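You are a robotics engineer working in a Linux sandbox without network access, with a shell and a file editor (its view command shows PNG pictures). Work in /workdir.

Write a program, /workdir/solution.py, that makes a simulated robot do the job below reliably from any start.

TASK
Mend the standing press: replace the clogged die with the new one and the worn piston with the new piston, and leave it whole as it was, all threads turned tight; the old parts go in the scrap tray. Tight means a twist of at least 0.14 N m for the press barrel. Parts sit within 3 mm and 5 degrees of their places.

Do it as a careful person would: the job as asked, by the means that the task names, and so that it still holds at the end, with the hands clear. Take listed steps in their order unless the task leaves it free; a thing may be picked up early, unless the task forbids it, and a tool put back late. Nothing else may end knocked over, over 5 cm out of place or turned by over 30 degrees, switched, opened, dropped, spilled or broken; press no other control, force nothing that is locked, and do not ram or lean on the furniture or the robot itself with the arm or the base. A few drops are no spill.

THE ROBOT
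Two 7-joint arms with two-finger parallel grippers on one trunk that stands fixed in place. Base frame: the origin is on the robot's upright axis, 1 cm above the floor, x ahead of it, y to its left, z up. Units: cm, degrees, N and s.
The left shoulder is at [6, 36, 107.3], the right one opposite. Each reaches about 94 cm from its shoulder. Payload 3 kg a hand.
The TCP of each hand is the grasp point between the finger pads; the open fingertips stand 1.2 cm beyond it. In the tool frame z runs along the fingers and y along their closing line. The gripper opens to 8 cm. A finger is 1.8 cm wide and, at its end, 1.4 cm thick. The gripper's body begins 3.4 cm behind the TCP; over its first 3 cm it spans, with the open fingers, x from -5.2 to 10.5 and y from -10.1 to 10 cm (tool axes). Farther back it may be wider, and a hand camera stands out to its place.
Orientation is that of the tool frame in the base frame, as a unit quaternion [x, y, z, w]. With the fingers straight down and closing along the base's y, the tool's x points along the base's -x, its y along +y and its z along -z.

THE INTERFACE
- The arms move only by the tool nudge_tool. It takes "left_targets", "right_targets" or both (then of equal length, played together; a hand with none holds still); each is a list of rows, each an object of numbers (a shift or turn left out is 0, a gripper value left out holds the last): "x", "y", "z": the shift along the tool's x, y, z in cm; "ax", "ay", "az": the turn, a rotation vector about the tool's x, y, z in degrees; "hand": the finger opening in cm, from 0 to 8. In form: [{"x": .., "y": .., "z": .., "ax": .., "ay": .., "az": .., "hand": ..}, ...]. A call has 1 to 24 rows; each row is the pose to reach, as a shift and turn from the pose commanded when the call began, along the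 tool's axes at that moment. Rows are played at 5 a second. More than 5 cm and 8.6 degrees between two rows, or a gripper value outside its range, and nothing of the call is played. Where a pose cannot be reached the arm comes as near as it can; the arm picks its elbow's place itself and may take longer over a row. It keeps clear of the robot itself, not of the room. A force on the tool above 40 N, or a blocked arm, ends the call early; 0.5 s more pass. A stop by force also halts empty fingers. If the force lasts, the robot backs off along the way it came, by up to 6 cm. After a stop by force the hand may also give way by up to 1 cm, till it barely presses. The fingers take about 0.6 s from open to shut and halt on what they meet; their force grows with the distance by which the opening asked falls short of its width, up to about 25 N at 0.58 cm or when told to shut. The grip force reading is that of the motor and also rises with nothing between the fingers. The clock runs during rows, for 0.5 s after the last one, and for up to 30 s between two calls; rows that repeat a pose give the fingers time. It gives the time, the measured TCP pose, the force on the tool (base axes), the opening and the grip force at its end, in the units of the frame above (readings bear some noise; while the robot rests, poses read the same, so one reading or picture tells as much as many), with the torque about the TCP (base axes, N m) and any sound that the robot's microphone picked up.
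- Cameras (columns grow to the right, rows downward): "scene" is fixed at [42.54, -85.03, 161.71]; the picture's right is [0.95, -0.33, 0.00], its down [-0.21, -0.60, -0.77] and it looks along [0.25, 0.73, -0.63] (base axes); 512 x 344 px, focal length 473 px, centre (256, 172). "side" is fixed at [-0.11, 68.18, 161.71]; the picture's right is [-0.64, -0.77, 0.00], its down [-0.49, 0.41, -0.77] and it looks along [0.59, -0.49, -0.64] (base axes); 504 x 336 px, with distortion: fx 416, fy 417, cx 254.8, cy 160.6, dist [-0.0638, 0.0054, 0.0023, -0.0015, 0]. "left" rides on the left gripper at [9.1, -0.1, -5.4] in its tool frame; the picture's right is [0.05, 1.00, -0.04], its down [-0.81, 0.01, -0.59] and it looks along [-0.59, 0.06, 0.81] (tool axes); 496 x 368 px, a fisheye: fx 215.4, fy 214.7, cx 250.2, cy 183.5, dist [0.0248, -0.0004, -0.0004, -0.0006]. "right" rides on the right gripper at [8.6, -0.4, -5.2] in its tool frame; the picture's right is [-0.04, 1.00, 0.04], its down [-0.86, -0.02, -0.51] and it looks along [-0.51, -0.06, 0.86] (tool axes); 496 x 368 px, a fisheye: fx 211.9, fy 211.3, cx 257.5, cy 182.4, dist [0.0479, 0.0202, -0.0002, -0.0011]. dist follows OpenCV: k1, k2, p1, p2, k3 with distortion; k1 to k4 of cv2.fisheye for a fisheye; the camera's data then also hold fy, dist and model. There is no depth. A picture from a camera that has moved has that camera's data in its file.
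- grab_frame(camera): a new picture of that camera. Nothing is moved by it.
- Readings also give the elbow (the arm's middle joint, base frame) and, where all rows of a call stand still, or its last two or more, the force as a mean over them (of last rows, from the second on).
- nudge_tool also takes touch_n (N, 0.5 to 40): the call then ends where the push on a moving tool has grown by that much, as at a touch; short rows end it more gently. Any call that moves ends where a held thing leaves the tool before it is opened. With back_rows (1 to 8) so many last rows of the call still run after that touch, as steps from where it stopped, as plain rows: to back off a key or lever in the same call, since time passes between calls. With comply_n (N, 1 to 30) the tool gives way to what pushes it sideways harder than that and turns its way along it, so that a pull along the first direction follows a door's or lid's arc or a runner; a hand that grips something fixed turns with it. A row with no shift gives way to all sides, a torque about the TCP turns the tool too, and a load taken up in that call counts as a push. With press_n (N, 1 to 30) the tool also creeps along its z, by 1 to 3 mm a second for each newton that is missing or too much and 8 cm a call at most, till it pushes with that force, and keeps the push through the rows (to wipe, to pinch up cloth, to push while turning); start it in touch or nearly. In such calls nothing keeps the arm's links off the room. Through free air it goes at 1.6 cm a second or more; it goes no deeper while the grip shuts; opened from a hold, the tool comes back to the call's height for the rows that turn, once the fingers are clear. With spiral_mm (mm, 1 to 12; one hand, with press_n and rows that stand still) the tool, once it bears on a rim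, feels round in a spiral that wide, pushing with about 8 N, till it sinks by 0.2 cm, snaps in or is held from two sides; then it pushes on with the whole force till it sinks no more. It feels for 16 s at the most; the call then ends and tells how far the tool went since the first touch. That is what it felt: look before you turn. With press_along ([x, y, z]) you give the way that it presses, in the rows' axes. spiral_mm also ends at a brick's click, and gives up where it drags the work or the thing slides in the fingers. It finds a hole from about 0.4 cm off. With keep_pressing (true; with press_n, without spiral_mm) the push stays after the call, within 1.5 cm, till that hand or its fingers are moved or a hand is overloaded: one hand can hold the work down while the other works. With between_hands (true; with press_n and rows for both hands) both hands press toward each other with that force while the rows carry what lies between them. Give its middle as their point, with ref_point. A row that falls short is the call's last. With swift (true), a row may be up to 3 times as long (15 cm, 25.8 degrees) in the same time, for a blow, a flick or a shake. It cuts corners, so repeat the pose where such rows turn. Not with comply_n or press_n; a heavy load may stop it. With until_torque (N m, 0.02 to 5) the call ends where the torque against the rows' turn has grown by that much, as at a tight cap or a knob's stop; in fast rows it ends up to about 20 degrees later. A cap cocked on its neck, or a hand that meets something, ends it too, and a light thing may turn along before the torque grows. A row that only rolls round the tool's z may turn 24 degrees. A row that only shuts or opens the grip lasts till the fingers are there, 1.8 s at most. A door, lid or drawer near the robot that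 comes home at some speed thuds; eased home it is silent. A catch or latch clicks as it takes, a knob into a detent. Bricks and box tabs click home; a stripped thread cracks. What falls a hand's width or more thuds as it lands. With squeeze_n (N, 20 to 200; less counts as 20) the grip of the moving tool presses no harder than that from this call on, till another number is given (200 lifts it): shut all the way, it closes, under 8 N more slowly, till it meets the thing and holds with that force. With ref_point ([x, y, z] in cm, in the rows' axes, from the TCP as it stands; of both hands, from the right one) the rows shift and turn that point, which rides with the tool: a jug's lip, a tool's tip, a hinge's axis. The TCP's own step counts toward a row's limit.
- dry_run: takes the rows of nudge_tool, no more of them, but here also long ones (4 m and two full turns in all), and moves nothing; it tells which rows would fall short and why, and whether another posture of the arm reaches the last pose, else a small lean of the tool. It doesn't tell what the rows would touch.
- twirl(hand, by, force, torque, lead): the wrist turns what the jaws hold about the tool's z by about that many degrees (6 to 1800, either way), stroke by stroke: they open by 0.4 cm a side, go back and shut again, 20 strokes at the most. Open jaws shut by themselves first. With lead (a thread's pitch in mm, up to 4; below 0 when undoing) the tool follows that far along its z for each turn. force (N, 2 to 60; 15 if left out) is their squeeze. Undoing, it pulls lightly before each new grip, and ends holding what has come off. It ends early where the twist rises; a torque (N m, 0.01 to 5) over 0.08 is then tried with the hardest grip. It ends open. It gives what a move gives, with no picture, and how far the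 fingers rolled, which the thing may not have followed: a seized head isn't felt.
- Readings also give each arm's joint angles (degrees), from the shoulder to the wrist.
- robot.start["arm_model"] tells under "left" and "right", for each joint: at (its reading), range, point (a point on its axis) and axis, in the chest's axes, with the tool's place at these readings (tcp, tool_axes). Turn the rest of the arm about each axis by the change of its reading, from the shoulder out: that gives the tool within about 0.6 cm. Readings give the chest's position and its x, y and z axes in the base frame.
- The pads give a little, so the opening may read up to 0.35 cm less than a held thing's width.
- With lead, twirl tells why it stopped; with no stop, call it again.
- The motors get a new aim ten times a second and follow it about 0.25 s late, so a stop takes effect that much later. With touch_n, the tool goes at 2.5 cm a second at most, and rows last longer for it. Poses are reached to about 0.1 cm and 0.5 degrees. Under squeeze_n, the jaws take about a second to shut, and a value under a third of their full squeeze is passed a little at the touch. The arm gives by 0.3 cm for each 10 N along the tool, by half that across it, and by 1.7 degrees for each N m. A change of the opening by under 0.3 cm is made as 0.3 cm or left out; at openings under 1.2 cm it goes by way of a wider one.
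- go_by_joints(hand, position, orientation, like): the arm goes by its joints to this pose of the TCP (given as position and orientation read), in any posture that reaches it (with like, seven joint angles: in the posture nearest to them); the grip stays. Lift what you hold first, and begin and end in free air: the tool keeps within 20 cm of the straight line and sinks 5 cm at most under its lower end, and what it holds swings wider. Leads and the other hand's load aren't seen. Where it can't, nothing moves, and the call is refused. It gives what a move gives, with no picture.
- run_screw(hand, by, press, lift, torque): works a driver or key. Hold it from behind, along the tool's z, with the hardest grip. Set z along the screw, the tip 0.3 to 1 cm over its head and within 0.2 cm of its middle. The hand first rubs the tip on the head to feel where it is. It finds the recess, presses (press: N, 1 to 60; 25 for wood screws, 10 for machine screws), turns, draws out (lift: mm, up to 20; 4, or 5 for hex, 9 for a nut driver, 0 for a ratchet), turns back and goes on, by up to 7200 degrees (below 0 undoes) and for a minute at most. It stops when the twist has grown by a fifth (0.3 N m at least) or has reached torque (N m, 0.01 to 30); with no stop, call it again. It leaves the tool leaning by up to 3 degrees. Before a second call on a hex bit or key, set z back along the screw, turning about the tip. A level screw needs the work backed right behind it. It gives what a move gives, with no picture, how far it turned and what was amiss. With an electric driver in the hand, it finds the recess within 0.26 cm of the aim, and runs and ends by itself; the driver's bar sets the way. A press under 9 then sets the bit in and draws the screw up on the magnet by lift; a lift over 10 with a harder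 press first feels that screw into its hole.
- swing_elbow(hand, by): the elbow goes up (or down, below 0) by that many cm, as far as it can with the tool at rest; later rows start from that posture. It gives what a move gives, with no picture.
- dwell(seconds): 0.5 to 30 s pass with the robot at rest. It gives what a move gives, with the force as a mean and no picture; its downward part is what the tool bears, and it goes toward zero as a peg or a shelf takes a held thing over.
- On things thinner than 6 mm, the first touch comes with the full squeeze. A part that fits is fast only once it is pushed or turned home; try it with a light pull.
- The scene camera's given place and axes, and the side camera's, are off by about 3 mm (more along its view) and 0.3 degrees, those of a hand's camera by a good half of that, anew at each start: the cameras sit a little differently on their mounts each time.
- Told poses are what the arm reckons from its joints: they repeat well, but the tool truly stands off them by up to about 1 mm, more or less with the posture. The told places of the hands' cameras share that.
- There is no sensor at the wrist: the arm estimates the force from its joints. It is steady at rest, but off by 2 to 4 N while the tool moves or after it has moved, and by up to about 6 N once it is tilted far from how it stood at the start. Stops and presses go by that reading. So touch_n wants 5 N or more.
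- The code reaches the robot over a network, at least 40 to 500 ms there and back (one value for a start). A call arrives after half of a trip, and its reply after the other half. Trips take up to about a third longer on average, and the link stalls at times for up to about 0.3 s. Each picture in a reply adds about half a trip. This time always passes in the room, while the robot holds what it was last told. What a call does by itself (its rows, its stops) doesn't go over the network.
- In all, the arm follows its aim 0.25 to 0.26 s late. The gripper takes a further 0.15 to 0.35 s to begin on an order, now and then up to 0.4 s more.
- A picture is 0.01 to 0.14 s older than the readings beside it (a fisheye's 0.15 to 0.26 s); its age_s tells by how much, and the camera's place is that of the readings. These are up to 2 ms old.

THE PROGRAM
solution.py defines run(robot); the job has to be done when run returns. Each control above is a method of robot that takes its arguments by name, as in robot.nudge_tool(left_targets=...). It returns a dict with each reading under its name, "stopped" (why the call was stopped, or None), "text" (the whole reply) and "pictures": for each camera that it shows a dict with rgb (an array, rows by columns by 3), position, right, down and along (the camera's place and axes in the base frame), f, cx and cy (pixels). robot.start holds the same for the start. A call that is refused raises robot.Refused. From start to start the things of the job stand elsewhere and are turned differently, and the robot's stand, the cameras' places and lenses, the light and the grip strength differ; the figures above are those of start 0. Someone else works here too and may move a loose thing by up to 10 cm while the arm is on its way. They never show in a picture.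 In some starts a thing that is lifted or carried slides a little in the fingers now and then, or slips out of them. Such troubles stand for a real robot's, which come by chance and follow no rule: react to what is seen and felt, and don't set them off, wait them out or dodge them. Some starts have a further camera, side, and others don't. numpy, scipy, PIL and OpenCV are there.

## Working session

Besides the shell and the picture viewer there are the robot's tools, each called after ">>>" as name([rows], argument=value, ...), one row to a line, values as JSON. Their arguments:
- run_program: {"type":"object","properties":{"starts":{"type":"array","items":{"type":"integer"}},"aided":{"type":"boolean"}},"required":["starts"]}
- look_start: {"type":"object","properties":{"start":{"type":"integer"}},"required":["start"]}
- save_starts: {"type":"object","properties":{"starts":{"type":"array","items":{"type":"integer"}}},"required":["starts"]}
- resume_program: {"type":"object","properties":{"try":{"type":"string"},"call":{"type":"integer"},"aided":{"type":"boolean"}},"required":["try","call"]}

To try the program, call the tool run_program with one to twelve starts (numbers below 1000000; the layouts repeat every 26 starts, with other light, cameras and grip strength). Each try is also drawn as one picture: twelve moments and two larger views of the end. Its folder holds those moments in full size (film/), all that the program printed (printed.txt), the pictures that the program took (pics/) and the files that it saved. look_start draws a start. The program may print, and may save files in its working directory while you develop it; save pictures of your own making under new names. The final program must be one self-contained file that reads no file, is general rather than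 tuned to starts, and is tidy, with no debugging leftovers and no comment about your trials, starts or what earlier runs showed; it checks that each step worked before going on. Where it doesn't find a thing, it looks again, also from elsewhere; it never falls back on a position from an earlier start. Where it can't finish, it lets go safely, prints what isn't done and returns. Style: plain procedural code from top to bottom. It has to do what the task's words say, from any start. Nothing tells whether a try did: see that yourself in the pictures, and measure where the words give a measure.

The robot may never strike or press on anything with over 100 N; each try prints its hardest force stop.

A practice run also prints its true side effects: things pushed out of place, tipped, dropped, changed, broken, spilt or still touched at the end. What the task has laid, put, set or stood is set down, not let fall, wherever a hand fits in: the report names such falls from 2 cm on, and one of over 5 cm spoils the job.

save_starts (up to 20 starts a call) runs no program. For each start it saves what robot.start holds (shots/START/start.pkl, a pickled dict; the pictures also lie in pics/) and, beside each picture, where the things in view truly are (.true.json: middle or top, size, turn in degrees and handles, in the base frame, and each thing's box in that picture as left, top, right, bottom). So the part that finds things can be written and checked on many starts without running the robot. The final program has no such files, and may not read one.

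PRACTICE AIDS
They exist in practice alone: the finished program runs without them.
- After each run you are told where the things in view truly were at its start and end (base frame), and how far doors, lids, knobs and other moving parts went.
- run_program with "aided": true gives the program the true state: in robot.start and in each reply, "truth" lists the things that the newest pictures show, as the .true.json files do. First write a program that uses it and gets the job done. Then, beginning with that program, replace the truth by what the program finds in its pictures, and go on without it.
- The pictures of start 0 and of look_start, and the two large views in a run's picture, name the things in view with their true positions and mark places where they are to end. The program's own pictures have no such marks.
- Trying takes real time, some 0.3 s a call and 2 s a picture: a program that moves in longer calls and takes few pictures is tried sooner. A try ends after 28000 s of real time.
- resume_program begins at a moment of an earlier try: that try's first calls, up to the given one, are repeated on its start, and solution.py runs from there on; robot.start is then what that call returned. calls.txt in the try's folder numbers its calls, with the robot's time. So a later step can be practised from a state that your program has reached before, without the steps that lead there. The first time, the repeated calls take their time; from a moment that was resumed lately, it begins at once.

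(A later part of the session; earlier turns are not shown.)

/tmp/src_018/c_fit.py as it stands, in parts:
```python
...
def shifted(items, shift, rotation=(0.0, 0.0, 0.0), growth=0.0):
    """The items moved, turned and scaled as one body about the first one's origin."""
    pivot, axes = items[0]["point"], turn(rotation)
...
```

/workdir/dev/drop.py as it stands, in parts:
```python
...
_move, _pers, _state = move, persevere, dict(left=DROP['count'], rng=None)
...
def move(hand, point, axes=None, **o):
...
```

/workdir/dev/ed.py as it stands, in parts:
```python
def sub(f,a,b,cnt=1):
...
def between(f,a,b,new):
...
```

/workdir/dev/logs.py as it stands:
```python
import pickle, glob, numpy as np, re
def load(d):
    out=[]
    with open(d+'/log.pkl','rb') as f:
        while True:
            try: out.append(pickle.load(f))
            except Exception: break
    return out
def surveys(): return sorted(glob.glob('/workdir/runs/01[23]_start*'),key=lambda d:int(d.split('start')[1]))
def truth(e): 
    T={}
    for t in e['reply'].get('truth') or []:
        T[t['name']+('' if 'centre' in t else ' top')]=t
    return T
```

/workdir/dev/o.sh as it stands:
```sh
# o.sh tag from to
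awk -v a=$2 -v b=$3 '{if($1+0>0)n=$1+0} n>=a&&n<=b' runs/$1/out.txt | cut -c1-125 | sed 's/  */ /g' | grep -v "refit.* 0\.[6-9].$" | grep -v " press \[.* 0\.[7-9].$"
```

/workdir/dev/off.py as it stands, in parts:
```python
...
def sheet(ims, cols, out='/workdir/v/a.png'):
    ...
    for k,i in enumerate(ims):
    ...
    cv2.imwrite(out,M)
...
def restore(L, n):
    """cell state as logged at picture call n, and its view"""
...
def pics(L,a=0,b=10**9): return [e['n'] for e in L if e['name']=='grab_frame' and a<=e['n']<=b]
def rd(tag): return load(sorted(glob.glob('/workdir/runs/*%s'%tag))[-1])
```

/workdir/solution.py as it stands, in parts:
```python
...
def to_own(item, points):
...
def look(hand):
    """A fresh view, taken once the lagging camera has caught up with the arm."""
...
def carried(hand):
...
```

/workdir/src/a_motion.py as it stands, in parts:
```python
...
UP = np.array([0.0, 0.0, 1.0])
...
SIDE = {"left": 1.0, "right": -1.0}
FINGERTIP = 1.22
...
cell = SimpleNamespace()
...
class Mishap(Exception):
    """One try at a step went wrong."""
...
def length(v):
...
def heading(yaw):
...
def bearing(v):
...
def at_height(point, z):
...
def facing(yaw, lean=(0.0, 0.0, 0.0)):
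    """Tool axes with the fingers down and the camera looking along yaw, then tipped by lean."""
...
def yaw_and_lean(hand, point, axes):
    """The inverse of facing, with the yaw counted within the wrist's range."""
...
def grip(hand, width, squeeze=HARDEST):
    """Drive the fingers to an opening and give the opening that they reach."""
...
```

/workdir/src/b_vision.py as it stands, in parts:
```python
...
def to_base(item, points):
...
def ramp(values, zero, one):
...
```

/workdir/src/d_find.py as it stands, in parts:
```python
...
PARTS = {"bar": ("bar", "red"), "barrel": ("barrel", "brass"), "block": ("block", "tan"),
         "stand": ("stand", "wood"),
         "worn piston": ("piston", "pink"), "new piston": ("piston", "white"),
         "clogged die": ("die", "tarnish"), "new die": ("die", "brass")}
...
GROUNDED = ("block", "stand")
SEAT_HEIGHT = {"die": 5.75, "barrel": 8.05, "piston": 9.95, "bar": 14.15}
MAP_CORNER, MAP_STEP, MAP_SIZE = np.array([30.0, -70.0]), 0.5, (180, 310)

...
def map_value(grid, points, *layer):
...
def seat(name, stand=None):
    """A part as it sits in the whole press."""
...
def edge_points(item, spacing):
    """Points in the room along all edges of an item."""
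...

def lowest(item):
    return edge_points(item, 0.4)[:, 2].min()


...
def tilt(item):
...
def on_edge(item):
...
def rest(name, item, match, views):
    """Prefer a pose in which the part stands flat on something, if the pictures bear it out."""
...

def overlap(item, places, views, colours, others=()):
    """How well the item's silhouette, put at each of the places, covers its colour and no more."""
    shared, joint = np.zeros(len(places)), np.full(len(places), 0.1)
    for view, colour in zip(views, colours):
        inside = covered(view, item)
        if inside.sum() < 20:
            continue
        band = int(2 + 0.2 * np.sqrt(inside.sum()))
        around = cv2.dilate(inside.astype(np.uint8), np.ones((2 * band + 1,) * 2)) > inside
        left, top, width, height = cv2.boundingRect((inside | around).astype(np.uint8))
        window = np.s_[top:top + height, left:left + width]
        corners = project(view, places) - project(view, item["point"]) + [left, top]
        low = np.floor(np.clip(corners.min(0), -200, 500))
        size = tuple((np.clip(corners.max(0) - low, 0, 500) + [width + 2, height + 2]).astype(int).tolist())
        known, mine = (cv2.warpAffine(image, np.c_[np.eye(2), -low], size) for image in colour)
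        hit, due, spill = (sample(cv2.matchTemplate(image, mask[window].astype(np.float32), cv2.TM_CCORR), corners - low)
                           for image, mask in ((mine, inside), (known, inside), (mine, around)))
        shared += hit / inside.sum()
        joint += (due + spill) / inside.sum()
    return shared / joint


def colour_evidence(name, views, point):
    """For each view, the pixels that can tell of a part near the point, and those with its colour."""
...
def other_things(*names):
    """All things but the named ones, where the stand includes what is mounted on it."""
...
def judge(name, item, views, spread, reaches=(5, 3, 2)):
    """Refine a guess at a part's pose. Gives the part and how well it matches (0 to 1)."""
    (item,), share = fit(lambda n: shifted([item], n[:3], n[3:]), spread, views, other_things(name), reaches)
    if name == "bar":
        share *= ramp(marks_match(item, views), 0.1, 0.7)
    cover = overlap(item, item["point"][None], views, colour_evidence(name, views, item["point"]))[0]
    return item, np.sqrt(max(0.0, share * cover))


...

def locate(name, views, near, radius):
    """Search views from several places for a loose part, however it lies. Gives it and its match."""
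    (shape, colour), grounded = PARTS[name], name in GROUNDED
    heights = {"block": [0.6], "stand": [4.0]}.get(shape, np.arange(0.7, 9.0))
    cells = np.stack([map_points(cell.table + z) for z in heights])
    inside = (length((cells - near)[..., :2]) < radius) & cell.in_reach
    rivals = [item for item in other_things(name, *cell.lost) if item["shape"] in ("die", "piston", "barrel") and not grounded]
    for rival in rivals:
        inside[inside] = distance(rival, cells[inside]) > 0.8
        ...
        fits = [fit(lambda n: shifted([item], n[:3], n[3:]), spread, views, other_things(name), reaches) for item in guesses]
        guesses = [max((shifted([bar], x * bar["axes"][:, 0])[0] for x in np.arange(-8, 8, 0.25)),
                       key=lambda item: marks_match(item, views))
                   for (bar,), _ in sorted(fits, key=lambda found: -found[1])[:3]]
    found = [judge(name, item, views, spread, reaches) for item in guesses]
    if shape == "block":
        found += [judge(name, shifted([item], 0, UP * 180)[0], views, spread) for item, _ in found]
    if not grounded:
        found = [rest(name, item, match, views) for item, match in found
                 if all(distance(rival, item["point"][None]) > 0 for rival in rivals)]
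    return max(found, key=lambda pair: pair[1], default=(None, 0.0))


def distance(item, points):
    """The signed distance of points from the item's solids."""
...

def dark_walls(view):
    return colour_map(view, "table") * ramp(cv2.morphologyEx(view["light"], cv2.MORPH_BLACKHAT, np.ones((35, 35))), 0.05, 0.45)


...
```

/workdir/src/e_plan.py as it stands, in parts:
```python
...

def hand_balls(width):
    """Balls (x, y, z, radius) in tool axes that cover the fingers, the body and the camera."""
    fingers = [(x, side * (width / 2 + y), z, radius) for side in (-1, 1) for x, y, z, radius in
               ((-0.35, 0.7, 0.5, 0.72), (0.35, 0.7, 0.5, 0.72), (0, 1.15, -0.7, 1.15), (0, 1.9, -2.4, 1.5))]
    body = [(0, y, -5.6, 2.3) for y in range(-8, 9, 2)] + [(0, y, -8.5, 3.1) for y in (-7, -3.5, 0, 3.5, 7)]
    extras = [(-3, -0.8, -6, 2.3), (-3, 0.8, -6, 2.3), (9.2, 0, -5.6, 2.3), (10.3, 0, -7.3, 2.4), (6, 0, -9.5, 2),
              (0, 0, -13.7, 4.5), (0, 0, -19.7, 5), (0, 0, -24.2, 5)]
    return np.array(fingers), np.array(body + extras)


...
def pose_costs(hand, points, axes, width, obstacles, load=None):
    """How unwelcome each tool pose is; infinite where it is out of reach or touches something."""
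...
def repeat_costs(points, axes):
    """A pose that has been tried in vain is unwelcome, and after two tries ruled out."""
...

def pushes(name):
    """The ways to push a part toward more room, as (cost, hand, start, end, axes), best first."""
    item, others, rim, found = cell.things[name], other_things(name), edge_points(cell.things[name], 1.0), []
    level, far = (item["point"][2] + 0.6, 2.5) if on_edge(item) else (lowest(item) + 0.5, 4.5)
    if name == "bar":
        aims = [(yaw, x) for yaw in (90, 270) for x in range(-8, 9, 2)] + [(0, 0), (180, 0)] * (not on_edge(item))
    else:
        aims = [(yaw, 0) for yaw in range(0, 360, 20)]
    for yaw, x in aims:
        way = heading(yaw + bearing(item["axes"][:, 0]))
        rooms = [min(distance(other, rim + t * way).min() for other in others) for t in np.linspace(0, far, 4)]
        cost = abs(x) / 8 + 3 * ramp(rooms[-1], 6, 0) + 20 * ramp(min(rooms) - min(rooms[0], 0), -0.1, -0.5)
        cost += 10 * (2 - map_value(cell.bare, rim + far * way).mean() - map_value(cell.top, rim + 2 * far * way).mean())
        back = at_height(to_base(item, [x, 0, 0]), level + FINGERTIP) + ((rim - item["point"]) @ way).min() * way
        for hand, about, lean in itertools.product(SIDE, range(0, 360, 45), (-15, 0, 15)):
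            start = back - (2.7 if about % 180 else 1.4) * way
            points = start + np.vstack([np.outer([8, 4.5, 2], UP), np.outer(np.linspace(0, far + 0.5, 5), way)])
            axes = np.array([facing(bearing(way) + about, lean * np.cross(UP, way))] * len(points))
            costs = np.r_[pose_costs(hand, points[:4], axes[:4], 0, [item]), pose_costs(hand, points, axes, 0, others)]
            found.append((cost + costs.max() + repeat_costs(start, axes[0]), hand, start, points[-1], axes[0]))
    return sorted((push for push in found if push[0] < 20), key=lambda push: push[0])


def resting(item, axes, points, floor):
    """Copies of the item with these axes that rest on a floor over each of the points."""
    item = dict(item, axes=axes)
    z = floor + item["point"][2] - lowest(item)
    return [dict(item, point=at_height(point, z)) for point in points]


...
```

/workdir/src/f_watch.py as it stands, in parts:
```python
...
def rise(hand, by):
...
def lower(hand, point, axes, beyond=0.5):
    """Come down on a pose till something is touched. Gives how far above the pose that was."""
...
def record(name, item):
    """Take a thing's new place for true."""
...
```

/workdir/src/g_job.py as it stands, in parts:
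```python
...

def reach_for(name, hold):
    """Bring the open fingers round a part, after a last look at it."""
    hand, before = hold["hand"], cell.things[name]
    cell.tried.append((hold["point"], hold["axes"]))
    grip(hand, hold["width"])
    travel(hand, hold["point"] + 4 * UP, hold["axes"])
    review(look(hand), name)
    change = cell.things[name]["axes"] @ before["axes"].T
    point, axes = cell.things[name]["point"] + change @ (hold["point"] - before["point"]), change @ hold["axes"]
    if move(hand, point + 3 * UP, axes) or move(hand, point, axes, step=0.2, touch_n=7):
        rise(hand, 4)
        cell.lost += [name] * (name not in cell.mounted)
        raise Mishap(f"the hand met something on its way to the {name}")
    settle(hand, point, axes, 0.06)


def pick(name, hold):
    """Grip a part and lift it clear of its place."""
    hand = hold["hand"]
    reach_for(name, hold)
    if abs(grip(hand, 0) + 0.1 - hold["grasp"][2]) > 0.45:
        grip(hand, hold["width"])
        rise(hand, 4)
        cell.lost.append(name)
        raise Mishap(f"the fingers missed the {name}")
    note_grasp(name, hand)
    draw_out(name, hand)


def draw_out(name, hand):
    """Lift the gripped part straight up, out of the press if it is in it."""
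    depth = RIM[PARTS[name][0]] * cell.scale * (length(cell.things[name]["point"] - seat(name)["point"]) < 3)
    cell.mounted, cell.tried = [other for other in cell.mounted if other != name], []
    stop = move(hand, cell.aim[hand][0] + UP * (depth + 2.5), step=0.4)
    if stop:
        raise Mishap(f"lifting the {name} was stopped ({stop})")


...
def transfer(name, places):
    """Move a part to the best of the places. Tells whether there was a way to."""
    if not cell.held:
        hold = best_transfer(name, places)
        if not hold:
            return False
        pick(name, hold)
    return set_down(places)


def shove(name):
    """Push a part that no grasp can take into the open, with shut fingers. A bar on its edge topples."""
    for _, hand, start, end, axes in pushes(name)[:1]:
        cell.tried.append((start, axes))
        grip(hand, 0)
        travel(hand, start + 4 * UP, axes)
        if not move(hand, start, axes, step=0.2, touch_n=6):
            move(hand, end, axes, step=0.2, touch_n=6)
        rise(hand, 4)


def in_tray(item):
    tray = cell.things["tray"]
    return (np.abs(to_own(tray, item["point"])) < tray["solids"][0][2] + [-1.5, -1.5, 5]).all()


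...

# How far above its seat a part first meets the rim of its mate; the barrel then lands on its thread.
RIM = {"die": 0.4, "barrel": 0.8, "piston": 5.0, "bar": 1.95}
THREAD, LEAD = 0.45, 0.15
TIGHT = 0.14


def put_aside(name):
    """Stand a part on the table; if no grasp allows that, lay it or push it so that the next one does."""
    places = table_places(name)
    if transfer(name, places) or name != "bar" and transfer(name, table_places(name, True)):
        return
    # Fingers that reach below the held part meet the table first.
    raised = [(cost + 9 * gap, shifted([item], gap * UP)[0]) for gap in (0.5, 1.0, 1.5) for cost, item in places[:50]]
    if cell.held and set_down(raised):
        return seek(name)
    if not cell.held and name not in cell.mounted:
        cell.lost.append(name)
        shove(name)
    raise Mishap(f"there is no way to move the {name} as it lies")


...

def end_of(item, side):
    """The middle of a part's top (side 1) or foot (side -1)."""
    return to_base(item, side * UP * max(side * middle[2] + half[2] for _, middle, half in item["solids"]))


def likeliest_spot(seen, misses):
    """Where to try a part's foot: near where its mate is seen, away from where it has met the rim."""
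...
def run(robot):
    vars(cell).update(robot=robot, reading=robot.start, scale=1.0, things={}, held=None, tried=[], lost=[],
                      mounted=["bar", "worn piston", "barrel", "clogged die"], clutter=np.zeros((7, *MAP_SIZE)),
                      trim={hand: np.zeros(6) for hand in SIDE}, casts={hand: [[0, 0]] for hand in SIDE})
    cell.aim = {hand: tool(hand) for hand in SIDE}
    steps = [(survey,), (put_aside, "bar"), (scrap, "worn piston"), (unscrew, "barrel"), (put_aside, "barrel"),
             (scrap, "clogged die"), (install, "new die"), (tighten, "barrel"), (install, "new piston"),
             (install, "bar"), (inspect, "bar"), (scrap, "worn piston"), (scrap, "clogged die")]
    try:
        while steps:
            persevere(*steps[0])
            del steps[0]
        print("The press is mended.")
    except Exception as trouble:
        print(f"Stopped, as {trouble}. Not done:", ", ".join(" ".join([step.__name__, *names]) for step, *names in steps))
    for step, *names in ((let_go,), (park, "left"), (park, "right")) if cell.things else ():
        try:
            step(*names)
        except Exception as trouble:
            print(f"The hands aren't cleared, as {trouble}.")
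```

```bash
cd /workdir && cat > /tmp/e.py <<'EOF'
exec(open('/workdir/dev/ed.py').read())
sub('g_job.py','''# How far above its seat a part first meets the rim of its mate; the barrel then lands on its thread.
RIM = {"die": 0.4, "barrel": 0.8, "piston": 5.0, "bar": 1.95}
THREAD, LEAD = 0.45, 0.15
''','''# The barrel's thread: how far above its seat it begins, its pitch, and the twist in N m that counts as tight.
THREAD, LEAD = 0.45, 0.15
''')
sub('g_job.py','''THREAD, LEAD = 0.45, 0.15
TIGHT = 0.14
''','''THREAD, LEAD, TIGHT = 0.45, 0.15, 0.14
''')
sub('g_job.py','''def end_of(item, side):
    """The middle of a part's top (side 1) or foot (side -1)."""
    return to_base(item, side * UP * max(side * middle[2] + half[2] for _, middle, half in item["solids"]))


''','')
sub('d_find.py','''def lowest(item):''','''def end_of(item, side):
    """The middle of a part's top (side 1) or foot (side -1)."""
    return to_base(item, side * UP * max(side * middle[2] + half[2] for _, middle, half in item["solids"]))


def lowest(item):''')
sub('d_find.py','''SEAT_HEIGHT = {"die": 5.75, "barrel": 8.05, "piston": 9.95, "bar": 14.15}
''','''# The press from the bottom up: the height of each part's middle, and how far above that it first meets its mate's rim.
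SEAT_HEIGHT = {"die": 5.75, "barrel": 8.05, "piston": 9.95, "bar": 14.15}
RIM = {"die": 0.4, "barrel": 0.8, "piston": 5.0, "bar": 1.95}
''')
sub('d_find.py','def overlap(item, places, views, colours, others=()):','def overlap(item, places, views, colours):')
sub('d_find.py','''    cover = overlap(item, item["point"][None], views, colour_evidence(name, views, item["point"]))[0]
''','''    sunk = item["shape"] == "piston" and distance(cell.things["barrel"], end_of(item, -1)) < 0
    shown = dict(item, solids=item["solids"][1:]) if sunk else item
    cover = overlap(shown, item["point"][None], views, colour_evidence(name, views, item["point"]))[0]
''')
sub('d_find.py','''def locate(name, views, near, radius):''','''def search_press(name, views):
    """The poses, with their matches, of a part that may have dropped into its seat or onto the rim over it."""
    shape = PARTS[name][0]
    if len(set(cell.mounted) - {name}) != list(SEAT_HEIGHT).index(shape):
        return []
    spread, reaches = ([0.5] * 3 + [4] * 3, (9, 7, 5, 3, 2)) if name == "bar" else ([0.2] * 3 + [1e-4] * 3, (5, 3, 2))
    return [judge(name, shifted([seat(name)], z * UP)[0], views, spread, reaches) for z in np.arange(0, RIM[shape] + 0.5, 0.5)]


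def locate(name, views, near, radius):''')
sub('d_find.py','''                 if all(distance(rival, item["point"][None]) > 0 for rival in rivals)]
''','''                 if all(distance(rival, item["point"]) > 0 for rival in rivals)] + search_press(name, views)
''')
EOF
python /tmp/e.py && sh dev/o.sh 021_start29 100 240 | head -20; python dev/t_bar2.py 021_start29; python dev/show.py 021_start29 k1 110-126
```

```text
108 grasp [-0.03 0. 2.96] p-0.1 w2.67 true [-0.04 0.02 2.93] 0
109 STOP stopped in row 7 (right hand): the held thing left the tool; the commanded pose is now the measured one ['scrap', 
scrap worn piston: lifting the worn piston was stopped (stopped in row 7 (right hand): the held thing left the tool; the comm
112 == seek worn piston t223
122 locate worn piston -> [86.68 10.41 75.51] t88 0.59
131 locate worn piston -> [86.55 10.34 75.87] t94 0.45
140 locate worn piston -> [72.88 21.75 76.39] t94 0.47
149 locate worn piston -> [75.35 19.5 76.01] t87 0.40
162 locate worn piston -> [78.36 16.81 76.02] t87 0.37
174 locate worn piston -> [73.17 21.4 76.05] t95 0.42
183 locate worn piston -> [86.36 10.55 76.14] t97 0.46
192 locate worn piston -> [86.27 10.71 76.12] t95 0.47
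205 locate worn piston -> [73.66 23.92 81.98] t89 0.38
214 locate worn piston -> [73.05 21.3 76.07] t92 0.39
231 locate worn piston -> [72.95 -1.89 83.74] t89 0.14
Stopped, as the worn piston is nowhere to be seen. Not done: scrap worn piston, unscrew barrel, put_aside barrel, scrap clogg
021_start29 64 new piston study err [ 0.05  0.01 -0.09] t0/0 0.75 was 0.75 1s
021_start29 75 new die study err [ 0.02 -0.04 -0.15] t0/0 0.83 was 0.83 1s
021_start29 122 worn piston  err [-0.    0.03 -0.08] t0/0 0.81 was 0.59 3s
021_start29 131 worn piston study err [24.75 -1.56 -8.13] t94/0 0.45 was 0.45 1s
021_start29 140 worn piston  err [-0.03 -0.07 -0.09] t0/0 0.85 was 0.47 3s
021_start29 149 worn piston study err [ 0.02  0.08 -0.05] t0/0 0.84 was 0.40 1s
021_start29 162 worn piston  err [-0.05  0.07 -0.06] t0/0 0.81 was 0.37 2s
021_start29 174 worn piston study err [ 0.05  0.06 -0.05] t0/0 0.60 was 0.42 2s
021_start29 183 worn piston  err [-0.02  0.04 -0.11] t0/0 0.89 was 0.46 3s
021_start29 192 worn piston study err [24.47 -1.19 -7.88] t95/0 0.47 was 0.47 1s
021_start29 205 worn piston  err [24.55 -0.86 -8.27] t93/0 0.55 was 0.38 2s
021_start29 214 worn piston study err [ 0.01  0.1  -0.05] t0/0 0.87 was 0.39 2s
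021_start29 231 worn piston  err [-0.06  0.01 -0.04] t0/0 0.66 was 0.14 2s
```

View /workdir/v/a.png

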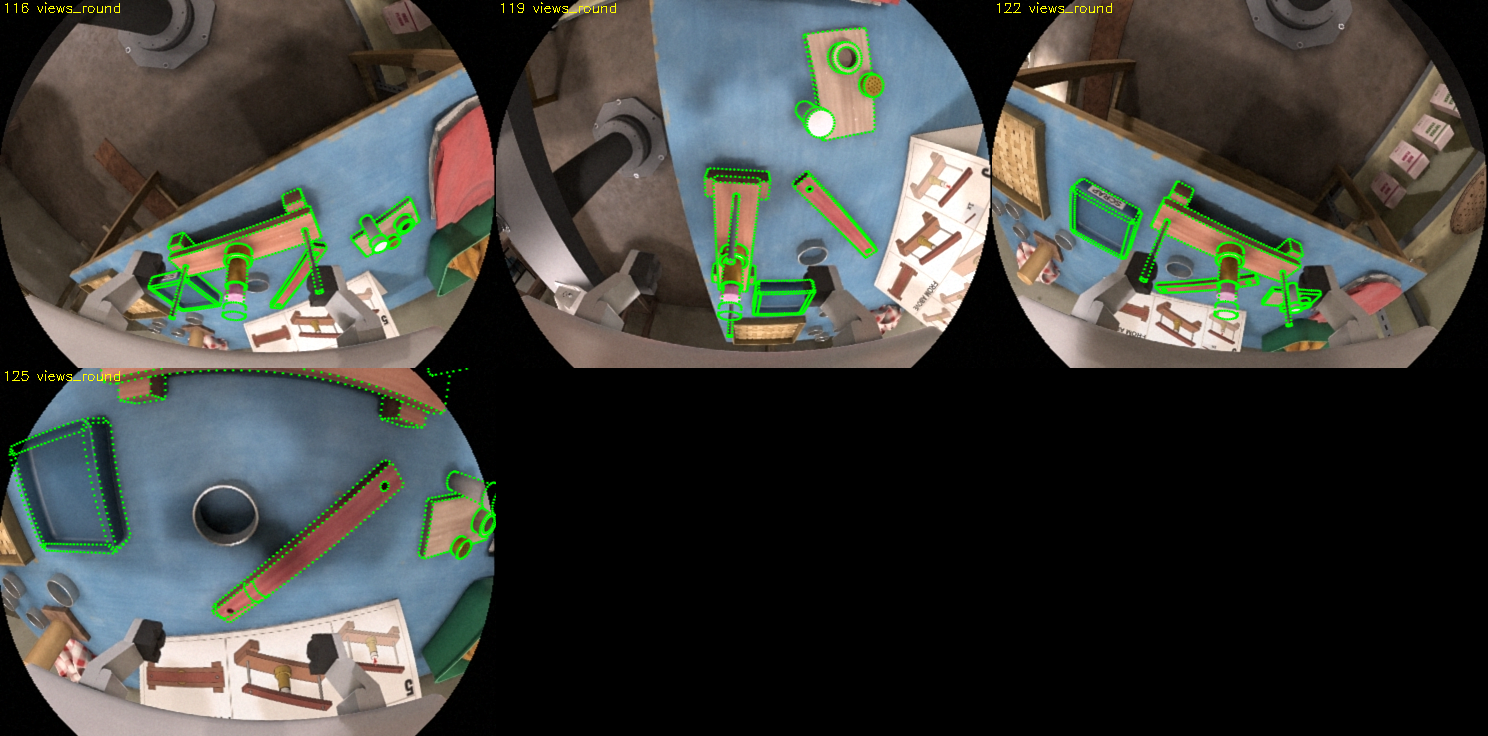

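```bash
cd /workdir && cat > /tmp/e.py <<'EOF'
exec(open('/workdir/dev/ed.py').read())
sub('d_find.py','''        found = [rest(name, item, match, views) for item, match in found
                 if all(distance(rival, item["point"]) > 0 for rival in rivals)] + search_press(name, views)
''','''        found = [rest(name, item, match, views) for item, match in found if not embedded(item, rivals)]
        found = [(item, match * (0.75 if embedded(item, other_things(name, *cell.lost)) else 1)) for item, match in found]
        found += search_press(name, views)
''')
sub('d_find.py','''def dark_walls(view):''','''def embedded(item, others):
    return any(distance(other, item["point"]) < 0.3 for other in others)


def dark_walls(view):''')
between('e_plan.py','def pushes(name):','def resting(','''def strokes(item):
    """The ways in which shut fingers can shift a part: the point touched, the heading, and how far the part goes."""
    rim, level = edge_points(item, 1.0), item["point"][2] + 0.6 if on_edge(item) else lowest(item) + 0.5
    if item["shape"] == "bar":
        aims = [(yaw, x) for yaw in (90, 270) for x in range(-8, 9, 2)] + [(0, 0), (180, 0)] * (not on_edge(item))
    else:
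        aims = [(yaw, 0) for yaw in range(0, 360, 18)]
    for yaw, x in aims:
        way = heading(yaw + bearing(item["axes"][:, 0 if item["shape"] == "bar" else 2]))
        back = at_height(to_base(item, [x, 0, 0]), level) + ((rim - item["point"]) @ way).min() * way
        yield back, way, 2.5 if on_edge(item) else 4.5
        if item["shape"] in ("piston", "barrel") and abs(tilt(item) - 90) < 20 and yaw % 180 == 90:
            for _, middle, half in item["solids"][:2]:
                yield to_base(item, middle) + UP * half[0] * cell.scale, way, ROLL


def pushes(name):
    """The ways to push or roll a part toward more room, as (cost, hand, start, shift, axes), best first."""
    item, others, rim, found = cell.things[name], other_things(name), edge_points(cell.things[name], 1.0), []
    clearing = ndimage.distance_transform_edt(cell.bare) * MAP_STEP
    for touch, way, far in strokes(item):
        rooms = [min(distance(other, rim + t * way).min() for other in others) for t in np.linspace(0, far, 4)]
        cost = abs(np.cross(way, touch - item["point"])[2]) / 8 + 20 * ramp(min(rooms) - min(rooms[0], 0), -0.1, -0.5)
        cost += 3 * ramp(rooms[-1], 6, 0) + 3 * ramp(map_value(clearing, rim + far * way).min(), 3, 0)
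        cost += 10 * (2 - map_value(cell.bare, rim + far * way).mean() - map_value(cell.top, rim + 9 * way).mean())
        for hand, about, lean in itertools.product(SIDE, range(0, 360, 45), (-15, 0, 15)):
            behind, travel = (0.8, 2 * far) if far == ROLL else (2.7 if about % 180 else 1.4, far + 0.5)
            start = touch + FINGERTIP * UP - behind * way
            points = start + np.vstack([np.outer([8, 4.5, 2, 0.3], UP), np.outer(np.linspace(0, travel, 5), way)])
            axes = np.array([facing(bearing(way) + about, lean * np.cross(UP, way))] * len(points))
            costs = np.r_[pose_costs(hand, points[:4], axes[:4], 0, [item]), pose_costs(hand, points, axes, 0, others)]
            found.append((cost + costs.max() + repeat_costs(start, axes[0]), hand, start, travel * way, axes[0]))
    return sorted((push for push in found if push[0] < 20), key=lambda push: push[0])


''')
sub('e_plan.py','''def hand_balls(width):''','''ROLL = 1.6


def hand_balls(width):''')
EOF
cp -r src /tmp/src_bak; python /tmp/e.py; cat dev/ed.py; cat > dev/t_push.py <<'EOF'
exec(open('dev/off.py').read())
import time
for a in sys.argv[1:]:
    tag,n,name=a.split(':'); L=rd(tag); n=int(n); vs=[restore(L,k) for k in pics(L,0,n)[-3:]]
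    it,sc=locate(name,vs,cell.things[name]['point'],14 if name=='bar' else 6); record(name,it); cell.tried=[]
    t=time.time(); P=pushes(name); print(tag,name,it['point'],it['axes'][:,2],len(P),'%.1fs'%(time.time()-t))
    for c,h,s,d,A in P[:6]: print('  %.1f'%c,h,s-it['point'],d,yaw_and_lean(h,s,A))
EOF
python dev/t_push.py "021_start42:151:worn piston" 021_start123:301:barrel
```

```text
def sub(f,a,b,cnt=1):
    f='/workdir/src/'+f; s=open(f).read(); assert a in s,(f,a); open(f,'w').write(s.replace(a,b,cnt))
def between(f,a,b,new):
    f='/workdir/src/'+f; s=open(f).read(); i=s.index(a); j=s.index(b,i) if b else len(s); open(f,'w').write(s[:i]+new+s[j:])
021_start42 worn piston [ 68.05 -28.76  74.95] [-1.    0.08  0.02] 219 1.8s
  10.2 right [ 2.25 -3.7   0.29] [-2.6   4.27  0.  ] (np.float64(121.36365175783773), array([12.81,  7.81, -0.  ]))
  10.2 right [ 2.25 -3.7   0.29] [-2.6   4.27  0.  ] (np.float64(121.36365175783773), array([-12.81,  -7.81,   0.  ]))
  10.2 right [ 2.25 -3.7   0.29] [-2.6   4.27  0.  ] (np.float64(-58.63634824216227), array([12.81,  7.81, -0.  ]))
  10.2 right [ 2.25 -3.7   0.29] [-2.6   4.27  0.  ] (np.float64(-58.63634824216227), array([-12.81,  -7.81,   0.  ]))
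  10.3 right [ 2.25 -3.7   0.29] [-2.6   4.27  0.  ] (np.float64(121.36365175783773), array([ 0., -0.,  0.]))
  10.3 right [ 2.93 -4.81  0.29] [-2.6   4.27  0.  ] (np.float64(166.36365175783772), array([ 0., -0.,  0.]))
021_start123 barrel [81.77 16.25 76.83] [ 0.22  0.97 -0.14] 3 1.9s
  4.8 left [1.03 0.95 2.67] [-3.12  0.71  0.  ] (np.float64(32.22438299215348), array([ 0., -0.,  0.]))
  5.5 left [-1.31 -2.17  3.91] [ 3.12 -0.71  0.  ] (np.float64(-192.7756170078465), array([ -3.32, -14.63,   0.  ]))
  5.7 left [ 0.25 -2.52  3.91] [-3.12  0.71  0.  ] (np.float64(-192.7756170078465), array([ 0., -0.,  0.]))
```

```bash
cd /workdir && cat > /tmp/m.py <<'EOF'
exec(open('dev/off.py').read())
ims=[]
for tag,n,name in (('021_start42',156,'worn piston'),('021_start123',301,'barrel')):
    L=rd(tag); restore(L,n)
    im=np.dstack([cell.bare*120+cell.top*60,np.clip(cell.clutter[0]*30,0,255),0*cell.top]).astype(np.uint8)
    im=cv2.resize(im,None,fx=4,fy=4,interpolation=0)
    for it in cell.things.values():
        for p in edge_points(it,.3): cv2.circle(im,tuple((((p[:2]-MAP_CORNER)/MAP_STEP+.5)*4)[::-1].astype(int).tolist()),1,(0,0,255),-1)
    ims.append(im[::-1,::-1][100:600])
sheet(ims,1)
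EOF
python /tmp/m.py
```

```text
(no output)
```

View /workdir/v/a.png

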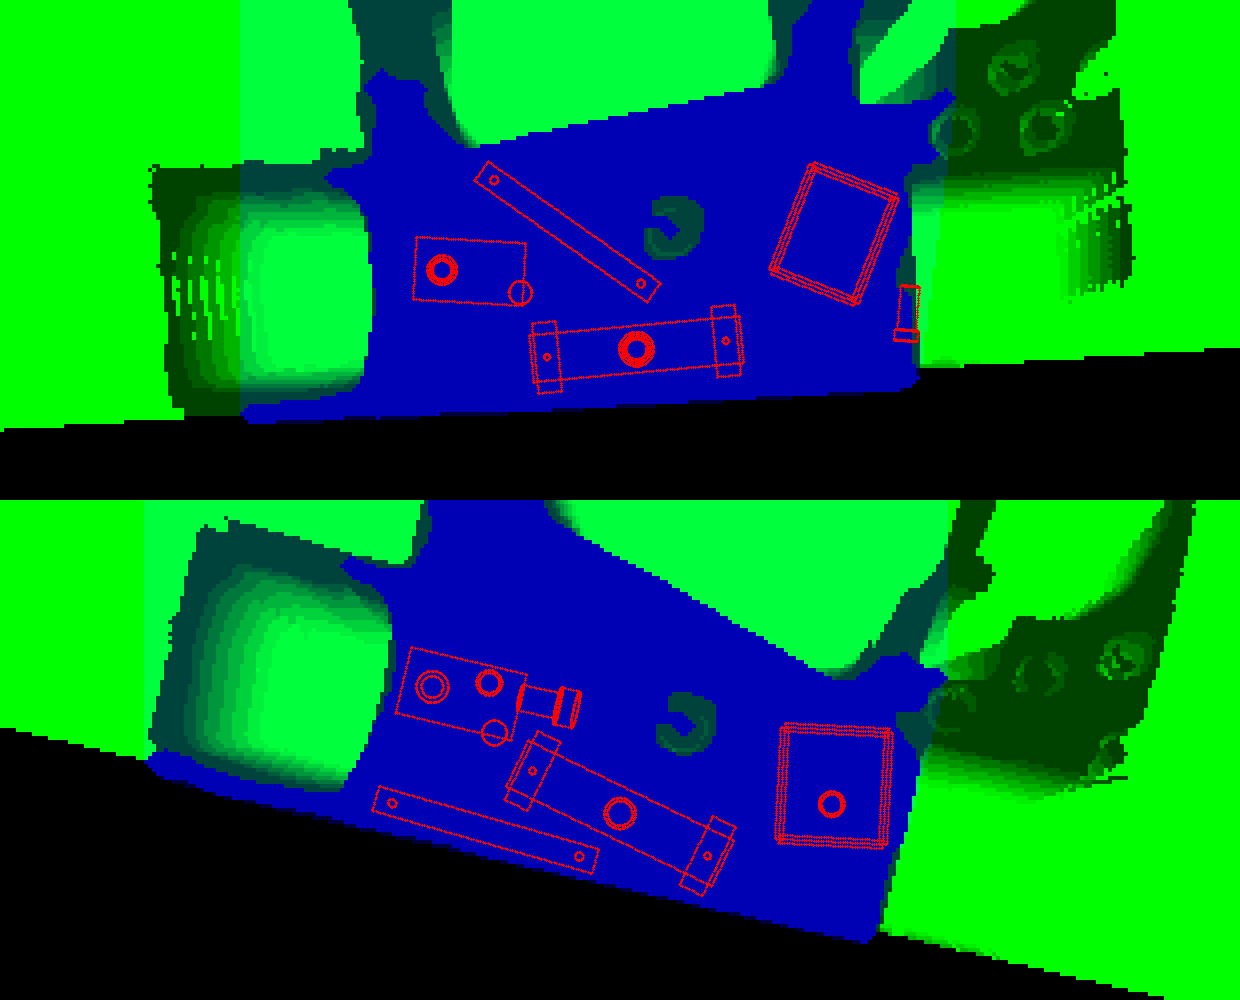

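```bash
cd /workdir && cat > /tmp/e.py <<'EOF'
exec(open('/workdir/dev/ed.py').read())
sub('e_plan.py','''ROLL = 1.6


''','')
between('e_plan.py','def strokes(item):','def resting(','''def nudges(item):
    """How shut fingers can shift a part: the point touched, the heading, how far the part goes, and if it rolls."""
    rim, level = edge_points(item, 1.0), item["point"][2] + 0.6 if on_edge(item) else lowest(item) + 0.5
    if item["shape"] == "bar":
        aims = [(yaw, x) for yaw in (90, 270) for x in range(-8, 9, 2)] + [(0, 0), (180, 0)] * (not on_edge(item))
    else:
        aims = [(yaw, 0) for yaw in range(0, 360, 18)]
    for yaw, x in aims:
        way = heading(yaw + bearing(item["axes"][:, 0 if item["shape"] == "bar" else 2]))
        back = at_height(to_base(item, [x, 0, 0]), level) + ((rim - item["point"]) @ way).min() * way
        yield back, way, 2.5 if on_edge(item) else 4.5, False
        if item["shape"] in ("piston", "barrel") and abs(tilt(item) - 90) < 20 and yaw % 180 == 90:
            for _, middle, half in item["solids"][:2]:
                yield to_base(item, middle) + UP * half[0] * cell.scale, way, 1.6, True


def pushes(name):
    """The ways to push or roll a part toward more room, as (cost, hand, start, shift, axes, rolls), best first."""
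    item, others, rim, found = cell.things[name], other_things(name), edge_points(cell.things[name], 1.0), []
    clearing = (ndimage.distance_transform_edt(cell.bare) - ndimage.distance_transform_edt(~cell.bare)) * MAP_STEP
    for touch, way, far, rolls in nudges(item):
        track = rim + np.linspace(0, far, 4)[:, None, None] * way
        rooms = np.min([distance(other, track) for other in others], 0)
        crowding = (np.clip(1 - np.minimum(rooms, map_value(clearing, track)) / 5, 0, 2) ** 2).mean(1)
        cost = 25 * (crowding[-1] - crowding[0]) + 20 * ramp(rooms.min() - min(rooms[0].min(), 0), -0.1, -0.5)
        cost += abs(np.cross(way, touch - item["point"])[2]) / 8 + 10 * (1 - map_value(cell.top, rim + 9 * way).mean())
        for hand, about, lean in itertools.product(SIDE, range(0, 360, 45), (-15, 0, 15)):
            behind, travel = (0.7, 2 * far) if rolls else (2.7 if about % 180 else 1.4, far + 0.5)
            start = touch + FINGERTIP * UP - behind * way
            points = start + np.vstack([np.outer([8, 4.5, 2, 0.3], UP), np.outer(np.linspace(0, travel, 5), way)])
            axes = np.array([facing(bearing(way) + about, lean * np.cross(UP, way))] * len(points))
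            costs = np.r_[pose_costs(hand, points[:4], axes[:4], 0, [item]), pose_costs(hand, points, axes, 0, others)]
            costs += 12 * ramp(map_value(cell.clutter, start, 0) + cell.table - touch[2], 0, 2) + repeat_costs(start, axes[0])
            found.append((cost + costs.max(), hand, start, travel * way, axes[0], rolls))
    return sorted((push for push in found if push[0] < 16), key=lambda push: push[0])


''')
between('g_job.py','def shove(name):','def in_tray(','''def shove(name):
    """With shut fingers, push or roll a loose part that is hard to grasp into the open. A bar on its edge topples."""
    cell.fumbles = 0
    for _, hand, start, shift, axes, rolls in pushes(name)[:int(name not in cell.mounted)]:
        cell.tried.append((start, axes))
        cell.lost.append(name)
        grip(hand, 0)
        travel(hand, start + 4 * UP, axes)
        if lower(hand, start, axes, 0.3 * rolls) < 0.45:
            move(hand, cell.aim[hand][0] + shift, step=0.2, touch_n=8)
        rise(hand, 4)
        raise Mishap(f"the {name} had to be pushed free")


''')
sub('g_job.py','''    if not cell.held and name not in cell.mounted:
        cell.lost.append(name)
        shove(name)
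    raise Mishap(f"there is no way''','''    if not cell.held:
        shove(name)
        cell.lost.append(name)
    raise Mishap(f"there is no way''')
sub('g_job.py','''        rise(hand, 4)
        cell.lost += [name] * (name not in cell.mounted)
        raise Mishap(f"the hand met something on its way to the {name}")
''','''        back_off(name, hand, f"the hand met something on its way to the {name}")
''')
sub('g_job.py','''        rise(hand, 4)
        cell.lost.append(name)
        raise Mishap(f"the fingers missed the {name}")
''','''        back_off(name, hand, f"the fingers missed the {name}")
''')
sub('g_job.py','''def reach_for(name, hold):''','''def back_off(name, hand, why):
    """Give up a grasp that has failed; the part is to be looked at anew."""
    rise(hand, 4)
    cell.fumbles += 1
    cell.lost.append(name)
    raise Mishap(why)


def reach_for(name, hold):''')
sub('g_job.py','''    hand = hold["hand"]
    reach_for(name, hold)
''','''    hand = hold["hand"]
    if cell.fumbles > 1:
        shove(name)
    reach_for(name, hold)
''')
sub('g_job.py','''    cell.mounted, cell.tried = [other for other in cell.mounted if other != name], []
''','''    cell.mounted, cell.tried, cell.fumbles = [other for other in cell.mounted if other != name], [], 0
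''')
sub('g_job.py','tried=[], lost=[],','tried=[], fumbles=0, lost=[],')
EOF
python /tmp/e.py; sed -i 's/for c,h,s,d,A in/for c,h,s,d,A,ro in/; s/,d,yaw/,d,ro,yaw/; s/P\[:6\]/P[:3]/' dev/t_push.py; grep -n "shove" runs/020*/out.txt runs/019*/out.txt | head; python dev/t_push.py "021_start42:151:worn piston" 021_start123:301:barrel
```

```text
021_start42 worn piston [ 68.05 -28.76  74.95] [-1.    0.08  0.02] 208 1.7s
  -4.1 right [ 0.6  -0.75  2.37] [0.26 3.19 0.  ] True (np.float64(175.36365175783772), array([14.95, -1.21,  0.  ]))
  -4.1 right [ 0.6  -0.75  2.37] [0.26 3.19 0.  ] True (np.float64(-4.636348242162273), array([14.95, -1.21,  0.  ]))
  -4.0 right [ 0.6  -0.75  2.37] [0.26 3.19 0.  ] True (np.float64(175.36365175783772), array([ 0., -0.,  0.]))
021_start123 barrel [81.77 16.25 76.83] [ 0.22  0.97 -0.14] 3 1.7s
  1.0 left [-1.21 -2.19  3.91] [ 3.12 -0.71  0.  ] True (np.float64(-192.7756170078465), array([ -3.32, -14.63,   0.  ]))
  5.2 left [0.94 0.97 2.67] [-3.12  0.71  0.  ] True (np.float64(32.224382992153494), array([ 0., -0.,  0.]))
  6.0 left [ 0.15 -2.5   3.91] [-3.12  0.71  0.  ] True (np.float64(-192.77561700784653), array([ 0., -0.,  0.]))
```

```bash
cd /workdir && cat > /tmp/e.py <<'EOF'
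exec(open('/workdir/dev/ed.py').read())
sub('e_plan.py','found.append((cost + costs.max(), hand','found.append((cost + costs.max() + abs(lean) / 10, hand')
EOF
python /tmp/e.py; grep -n "locate\|no way" runs/020_start29/out.txt | head -8; cat > dev/t_seat.py <<'EOF'
exec(open('dev/off.py').read())
for tag in sys.argv[1:]:
    L=rd(tag); out=[]
    for n in pics(L):
        if L[n]['stack'][-2:-1]==['reach_for']:
            v=restore(L,n)
            for name in cell.mounted:
                F=search_press(name,[v])
                if F and length((v['tool'][0]-seat(name)['point'])[:2])<9:
                    it,m=max(F,key=lambda p:p[1]); out.append('%s %.2f/%.2f'%(name,length(it['point']-seat(name)['point']),m))
    print(tag,'; '.join(out))
EOF
python dev/t_seat.py 018_start116 018_start122 018_start125 018_start109 021_start41 021_start117
```

```text
5:52    locate block -> [73.29 37.09 74.73] t0 0.77
6:52    locate new piston -> [69.04 33.1  78.  ] t0 0.77
7:52    locate new die -> [76.35 37.92 76.45] t0 0.83
8:52    locate block -> [73.29 37.09 74.73] t0 0.81
9:64    locate new piston -> [69.04 33.11 78.  ] t0 0.76
10:75    locate new die -> [76.32 37.85 76.45] t0 0.85
19:109    locate bar -> [68.76 13.44 75.41] t0 0.88
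20:120    locate bar -> [68.73 13.44 75.41] t0 0.86
018_start116 bar 0.28/0.82; worn piston 0.10/0.79; barrel 0.07/0.79; clogged die 0.14/0.72; barrel 0.39/0.76
018_start122 bar 0.06/0.87; worn piston 0.10/0.77; barrel 0.13/0.75; clogged die 0.17/0.73; barrel 0.28/0.75
018_start125 bar 0.04/0.88; worn piston 0.04/0.85; barrel 0.14/0.77; clogged die 0.24/0.79; barrel 0.59/0.72
018_start109 bar 0.08/0.82; worn piston 0.08/0.84; barrel 0.06/0.71; clogged die 0.07/0.70; barrel 0.27/0.71
021_start41 bar 0.27/0.85; worn piston 0.07/0.83; barrel 0.10/0.74; clogged die 0.29/0.77; barrel 0.31/0.73
021_start117 bar 0.25/0.77; worn piston 0.17/0.86; barrel 0.08/0.76; clogged die 0.13/0.72; barrel 0.47/0.75
```

```bash
cd /workdir && grep -n "locate.*t[6-9][0-9]\|no way" runs/020_start29/out.txt | head -4; n=$(grep "locate bar.*t[6-9][0-9]" runs/020_start29/out.txt | sed -n 2p | awk '{print $1}'); python dev/t_push.py 020_start29:$n:bar; cat src/*.py dev/wrap.py dev/drop.py > solution.py; python -c "import ast;ast.parse(open('/workdir/solution.py').read())"
```

```text
22:put_aside bar: there is no way to move the bar
27:put_aside bar: there is no way to move the bar
32:put_aside bar: there is no way to move the bar
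37:put_aside bar: there is no way to move the barTraceback (most recent call last):
  File "/workdir/dev/t_push.py", line 4, in <module>
    tag,n,name=a.split(':'); L=rd(tag); n=int(n); vs=[restore(L,k) for k in pics(L,0,n)[-3:]]
                                          ~~~^^^
ValueError: invalid literal for int() with base 10: ''
```

```bash
cd /workdir && python dev/t_push.py 020_start29:120:bar; python dev/show.py 020_start29 k1 120
```

```text
020_start29 bar [68.73 13.44 75.41] [-0.  0.  1.] 4 2.1s
  5.3 left [-2.18 -5.82  1.07] [4.97 0.53 0.  ] False (np.float64(-173.89324574964155), array([-1.6 , 14.91,  0.  ]))
  5.4 left [-1.98 -7.66  1.07] [4.97 0.53 0.  ] False (np.float64(-173.89324574964152), array([-1.6 , 14.91,  0.  ]))
  5.5 left [-1.98 -7.66  1.07] [4.97 0.53 0.  ] False (np.float64(6.106754250358488), array([-1.6 , 14.91,  0.  ]))
```

View /workdir/v/a.png

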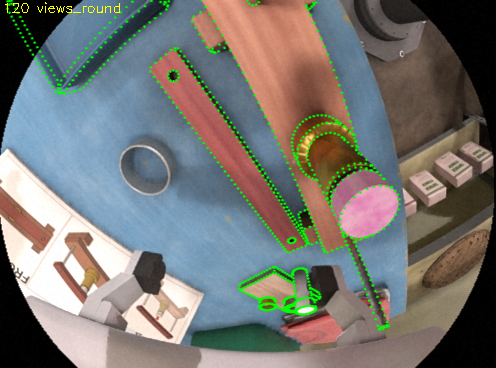

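```bash
cd /workdir && python - <<'EOF'
exec(open('dev/off.py').read())
S=[tuple(rd('021_start%d'%s)[0]['reply']['left_position']) for s in (42,123,29)]
print(S)
open('dev/drop2.py','w').write('''
# ---- development only: my own drops over the seats
_fly_move, _seen = move, set()
def move(hand, point, axes=None, **o):
    caller = _sys._getframe(1).f_code.co_name
    if tuple(cell.robot.start['left_position']) in %r:
        def fly(): return _fly_move(hand, point, axes, **o)
        return fly() if caller == 'fly' else _move(hand, point, axes, **o)
    if _state['rng'] is None: _state['rng'] = np.random.default_rng(int(cell.robot.start['pictures']['left']['rgb'].sum()))
    rng = _state['rng']; key = (caller, carried(hand))
    if caller in ('draw_out', 'mate') and key not in _seen and carried(hand):
        _seen.add(key)
        if rng.random() < 0.4:
            p, A = cell.aim[hand]; p = p + (rng.uniform(0.2, 1) if caller == 'draw_out' else 1) * (point - p)
            _move(hand, p, A); grip(hand, 5); _move(hand, p + 3 * UP, A); grip(hand, 0); look(hand)
            t = PX.T.get({'bar': 'press bar', 'barrel': 'press barrel'}.get(carried(hand), carried(hand)))
            print('DROPPED', carried(hand), caller, t and (to_own(cell.things['stand'], np.array(t['centre'])), t['tilt']))
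            raise Mishap('dropped')
    return _move(hand, point, axes, **o)
''' % (S,))
EOF
cat src/*.py dev/wrap.py dev/drop.py dev/drop2.py > solution.py
```

```text
[(48.99, 24.22, 108.0), (52.87, 23.34, 114.05), (50.02, 32.51, 113.85)]
```

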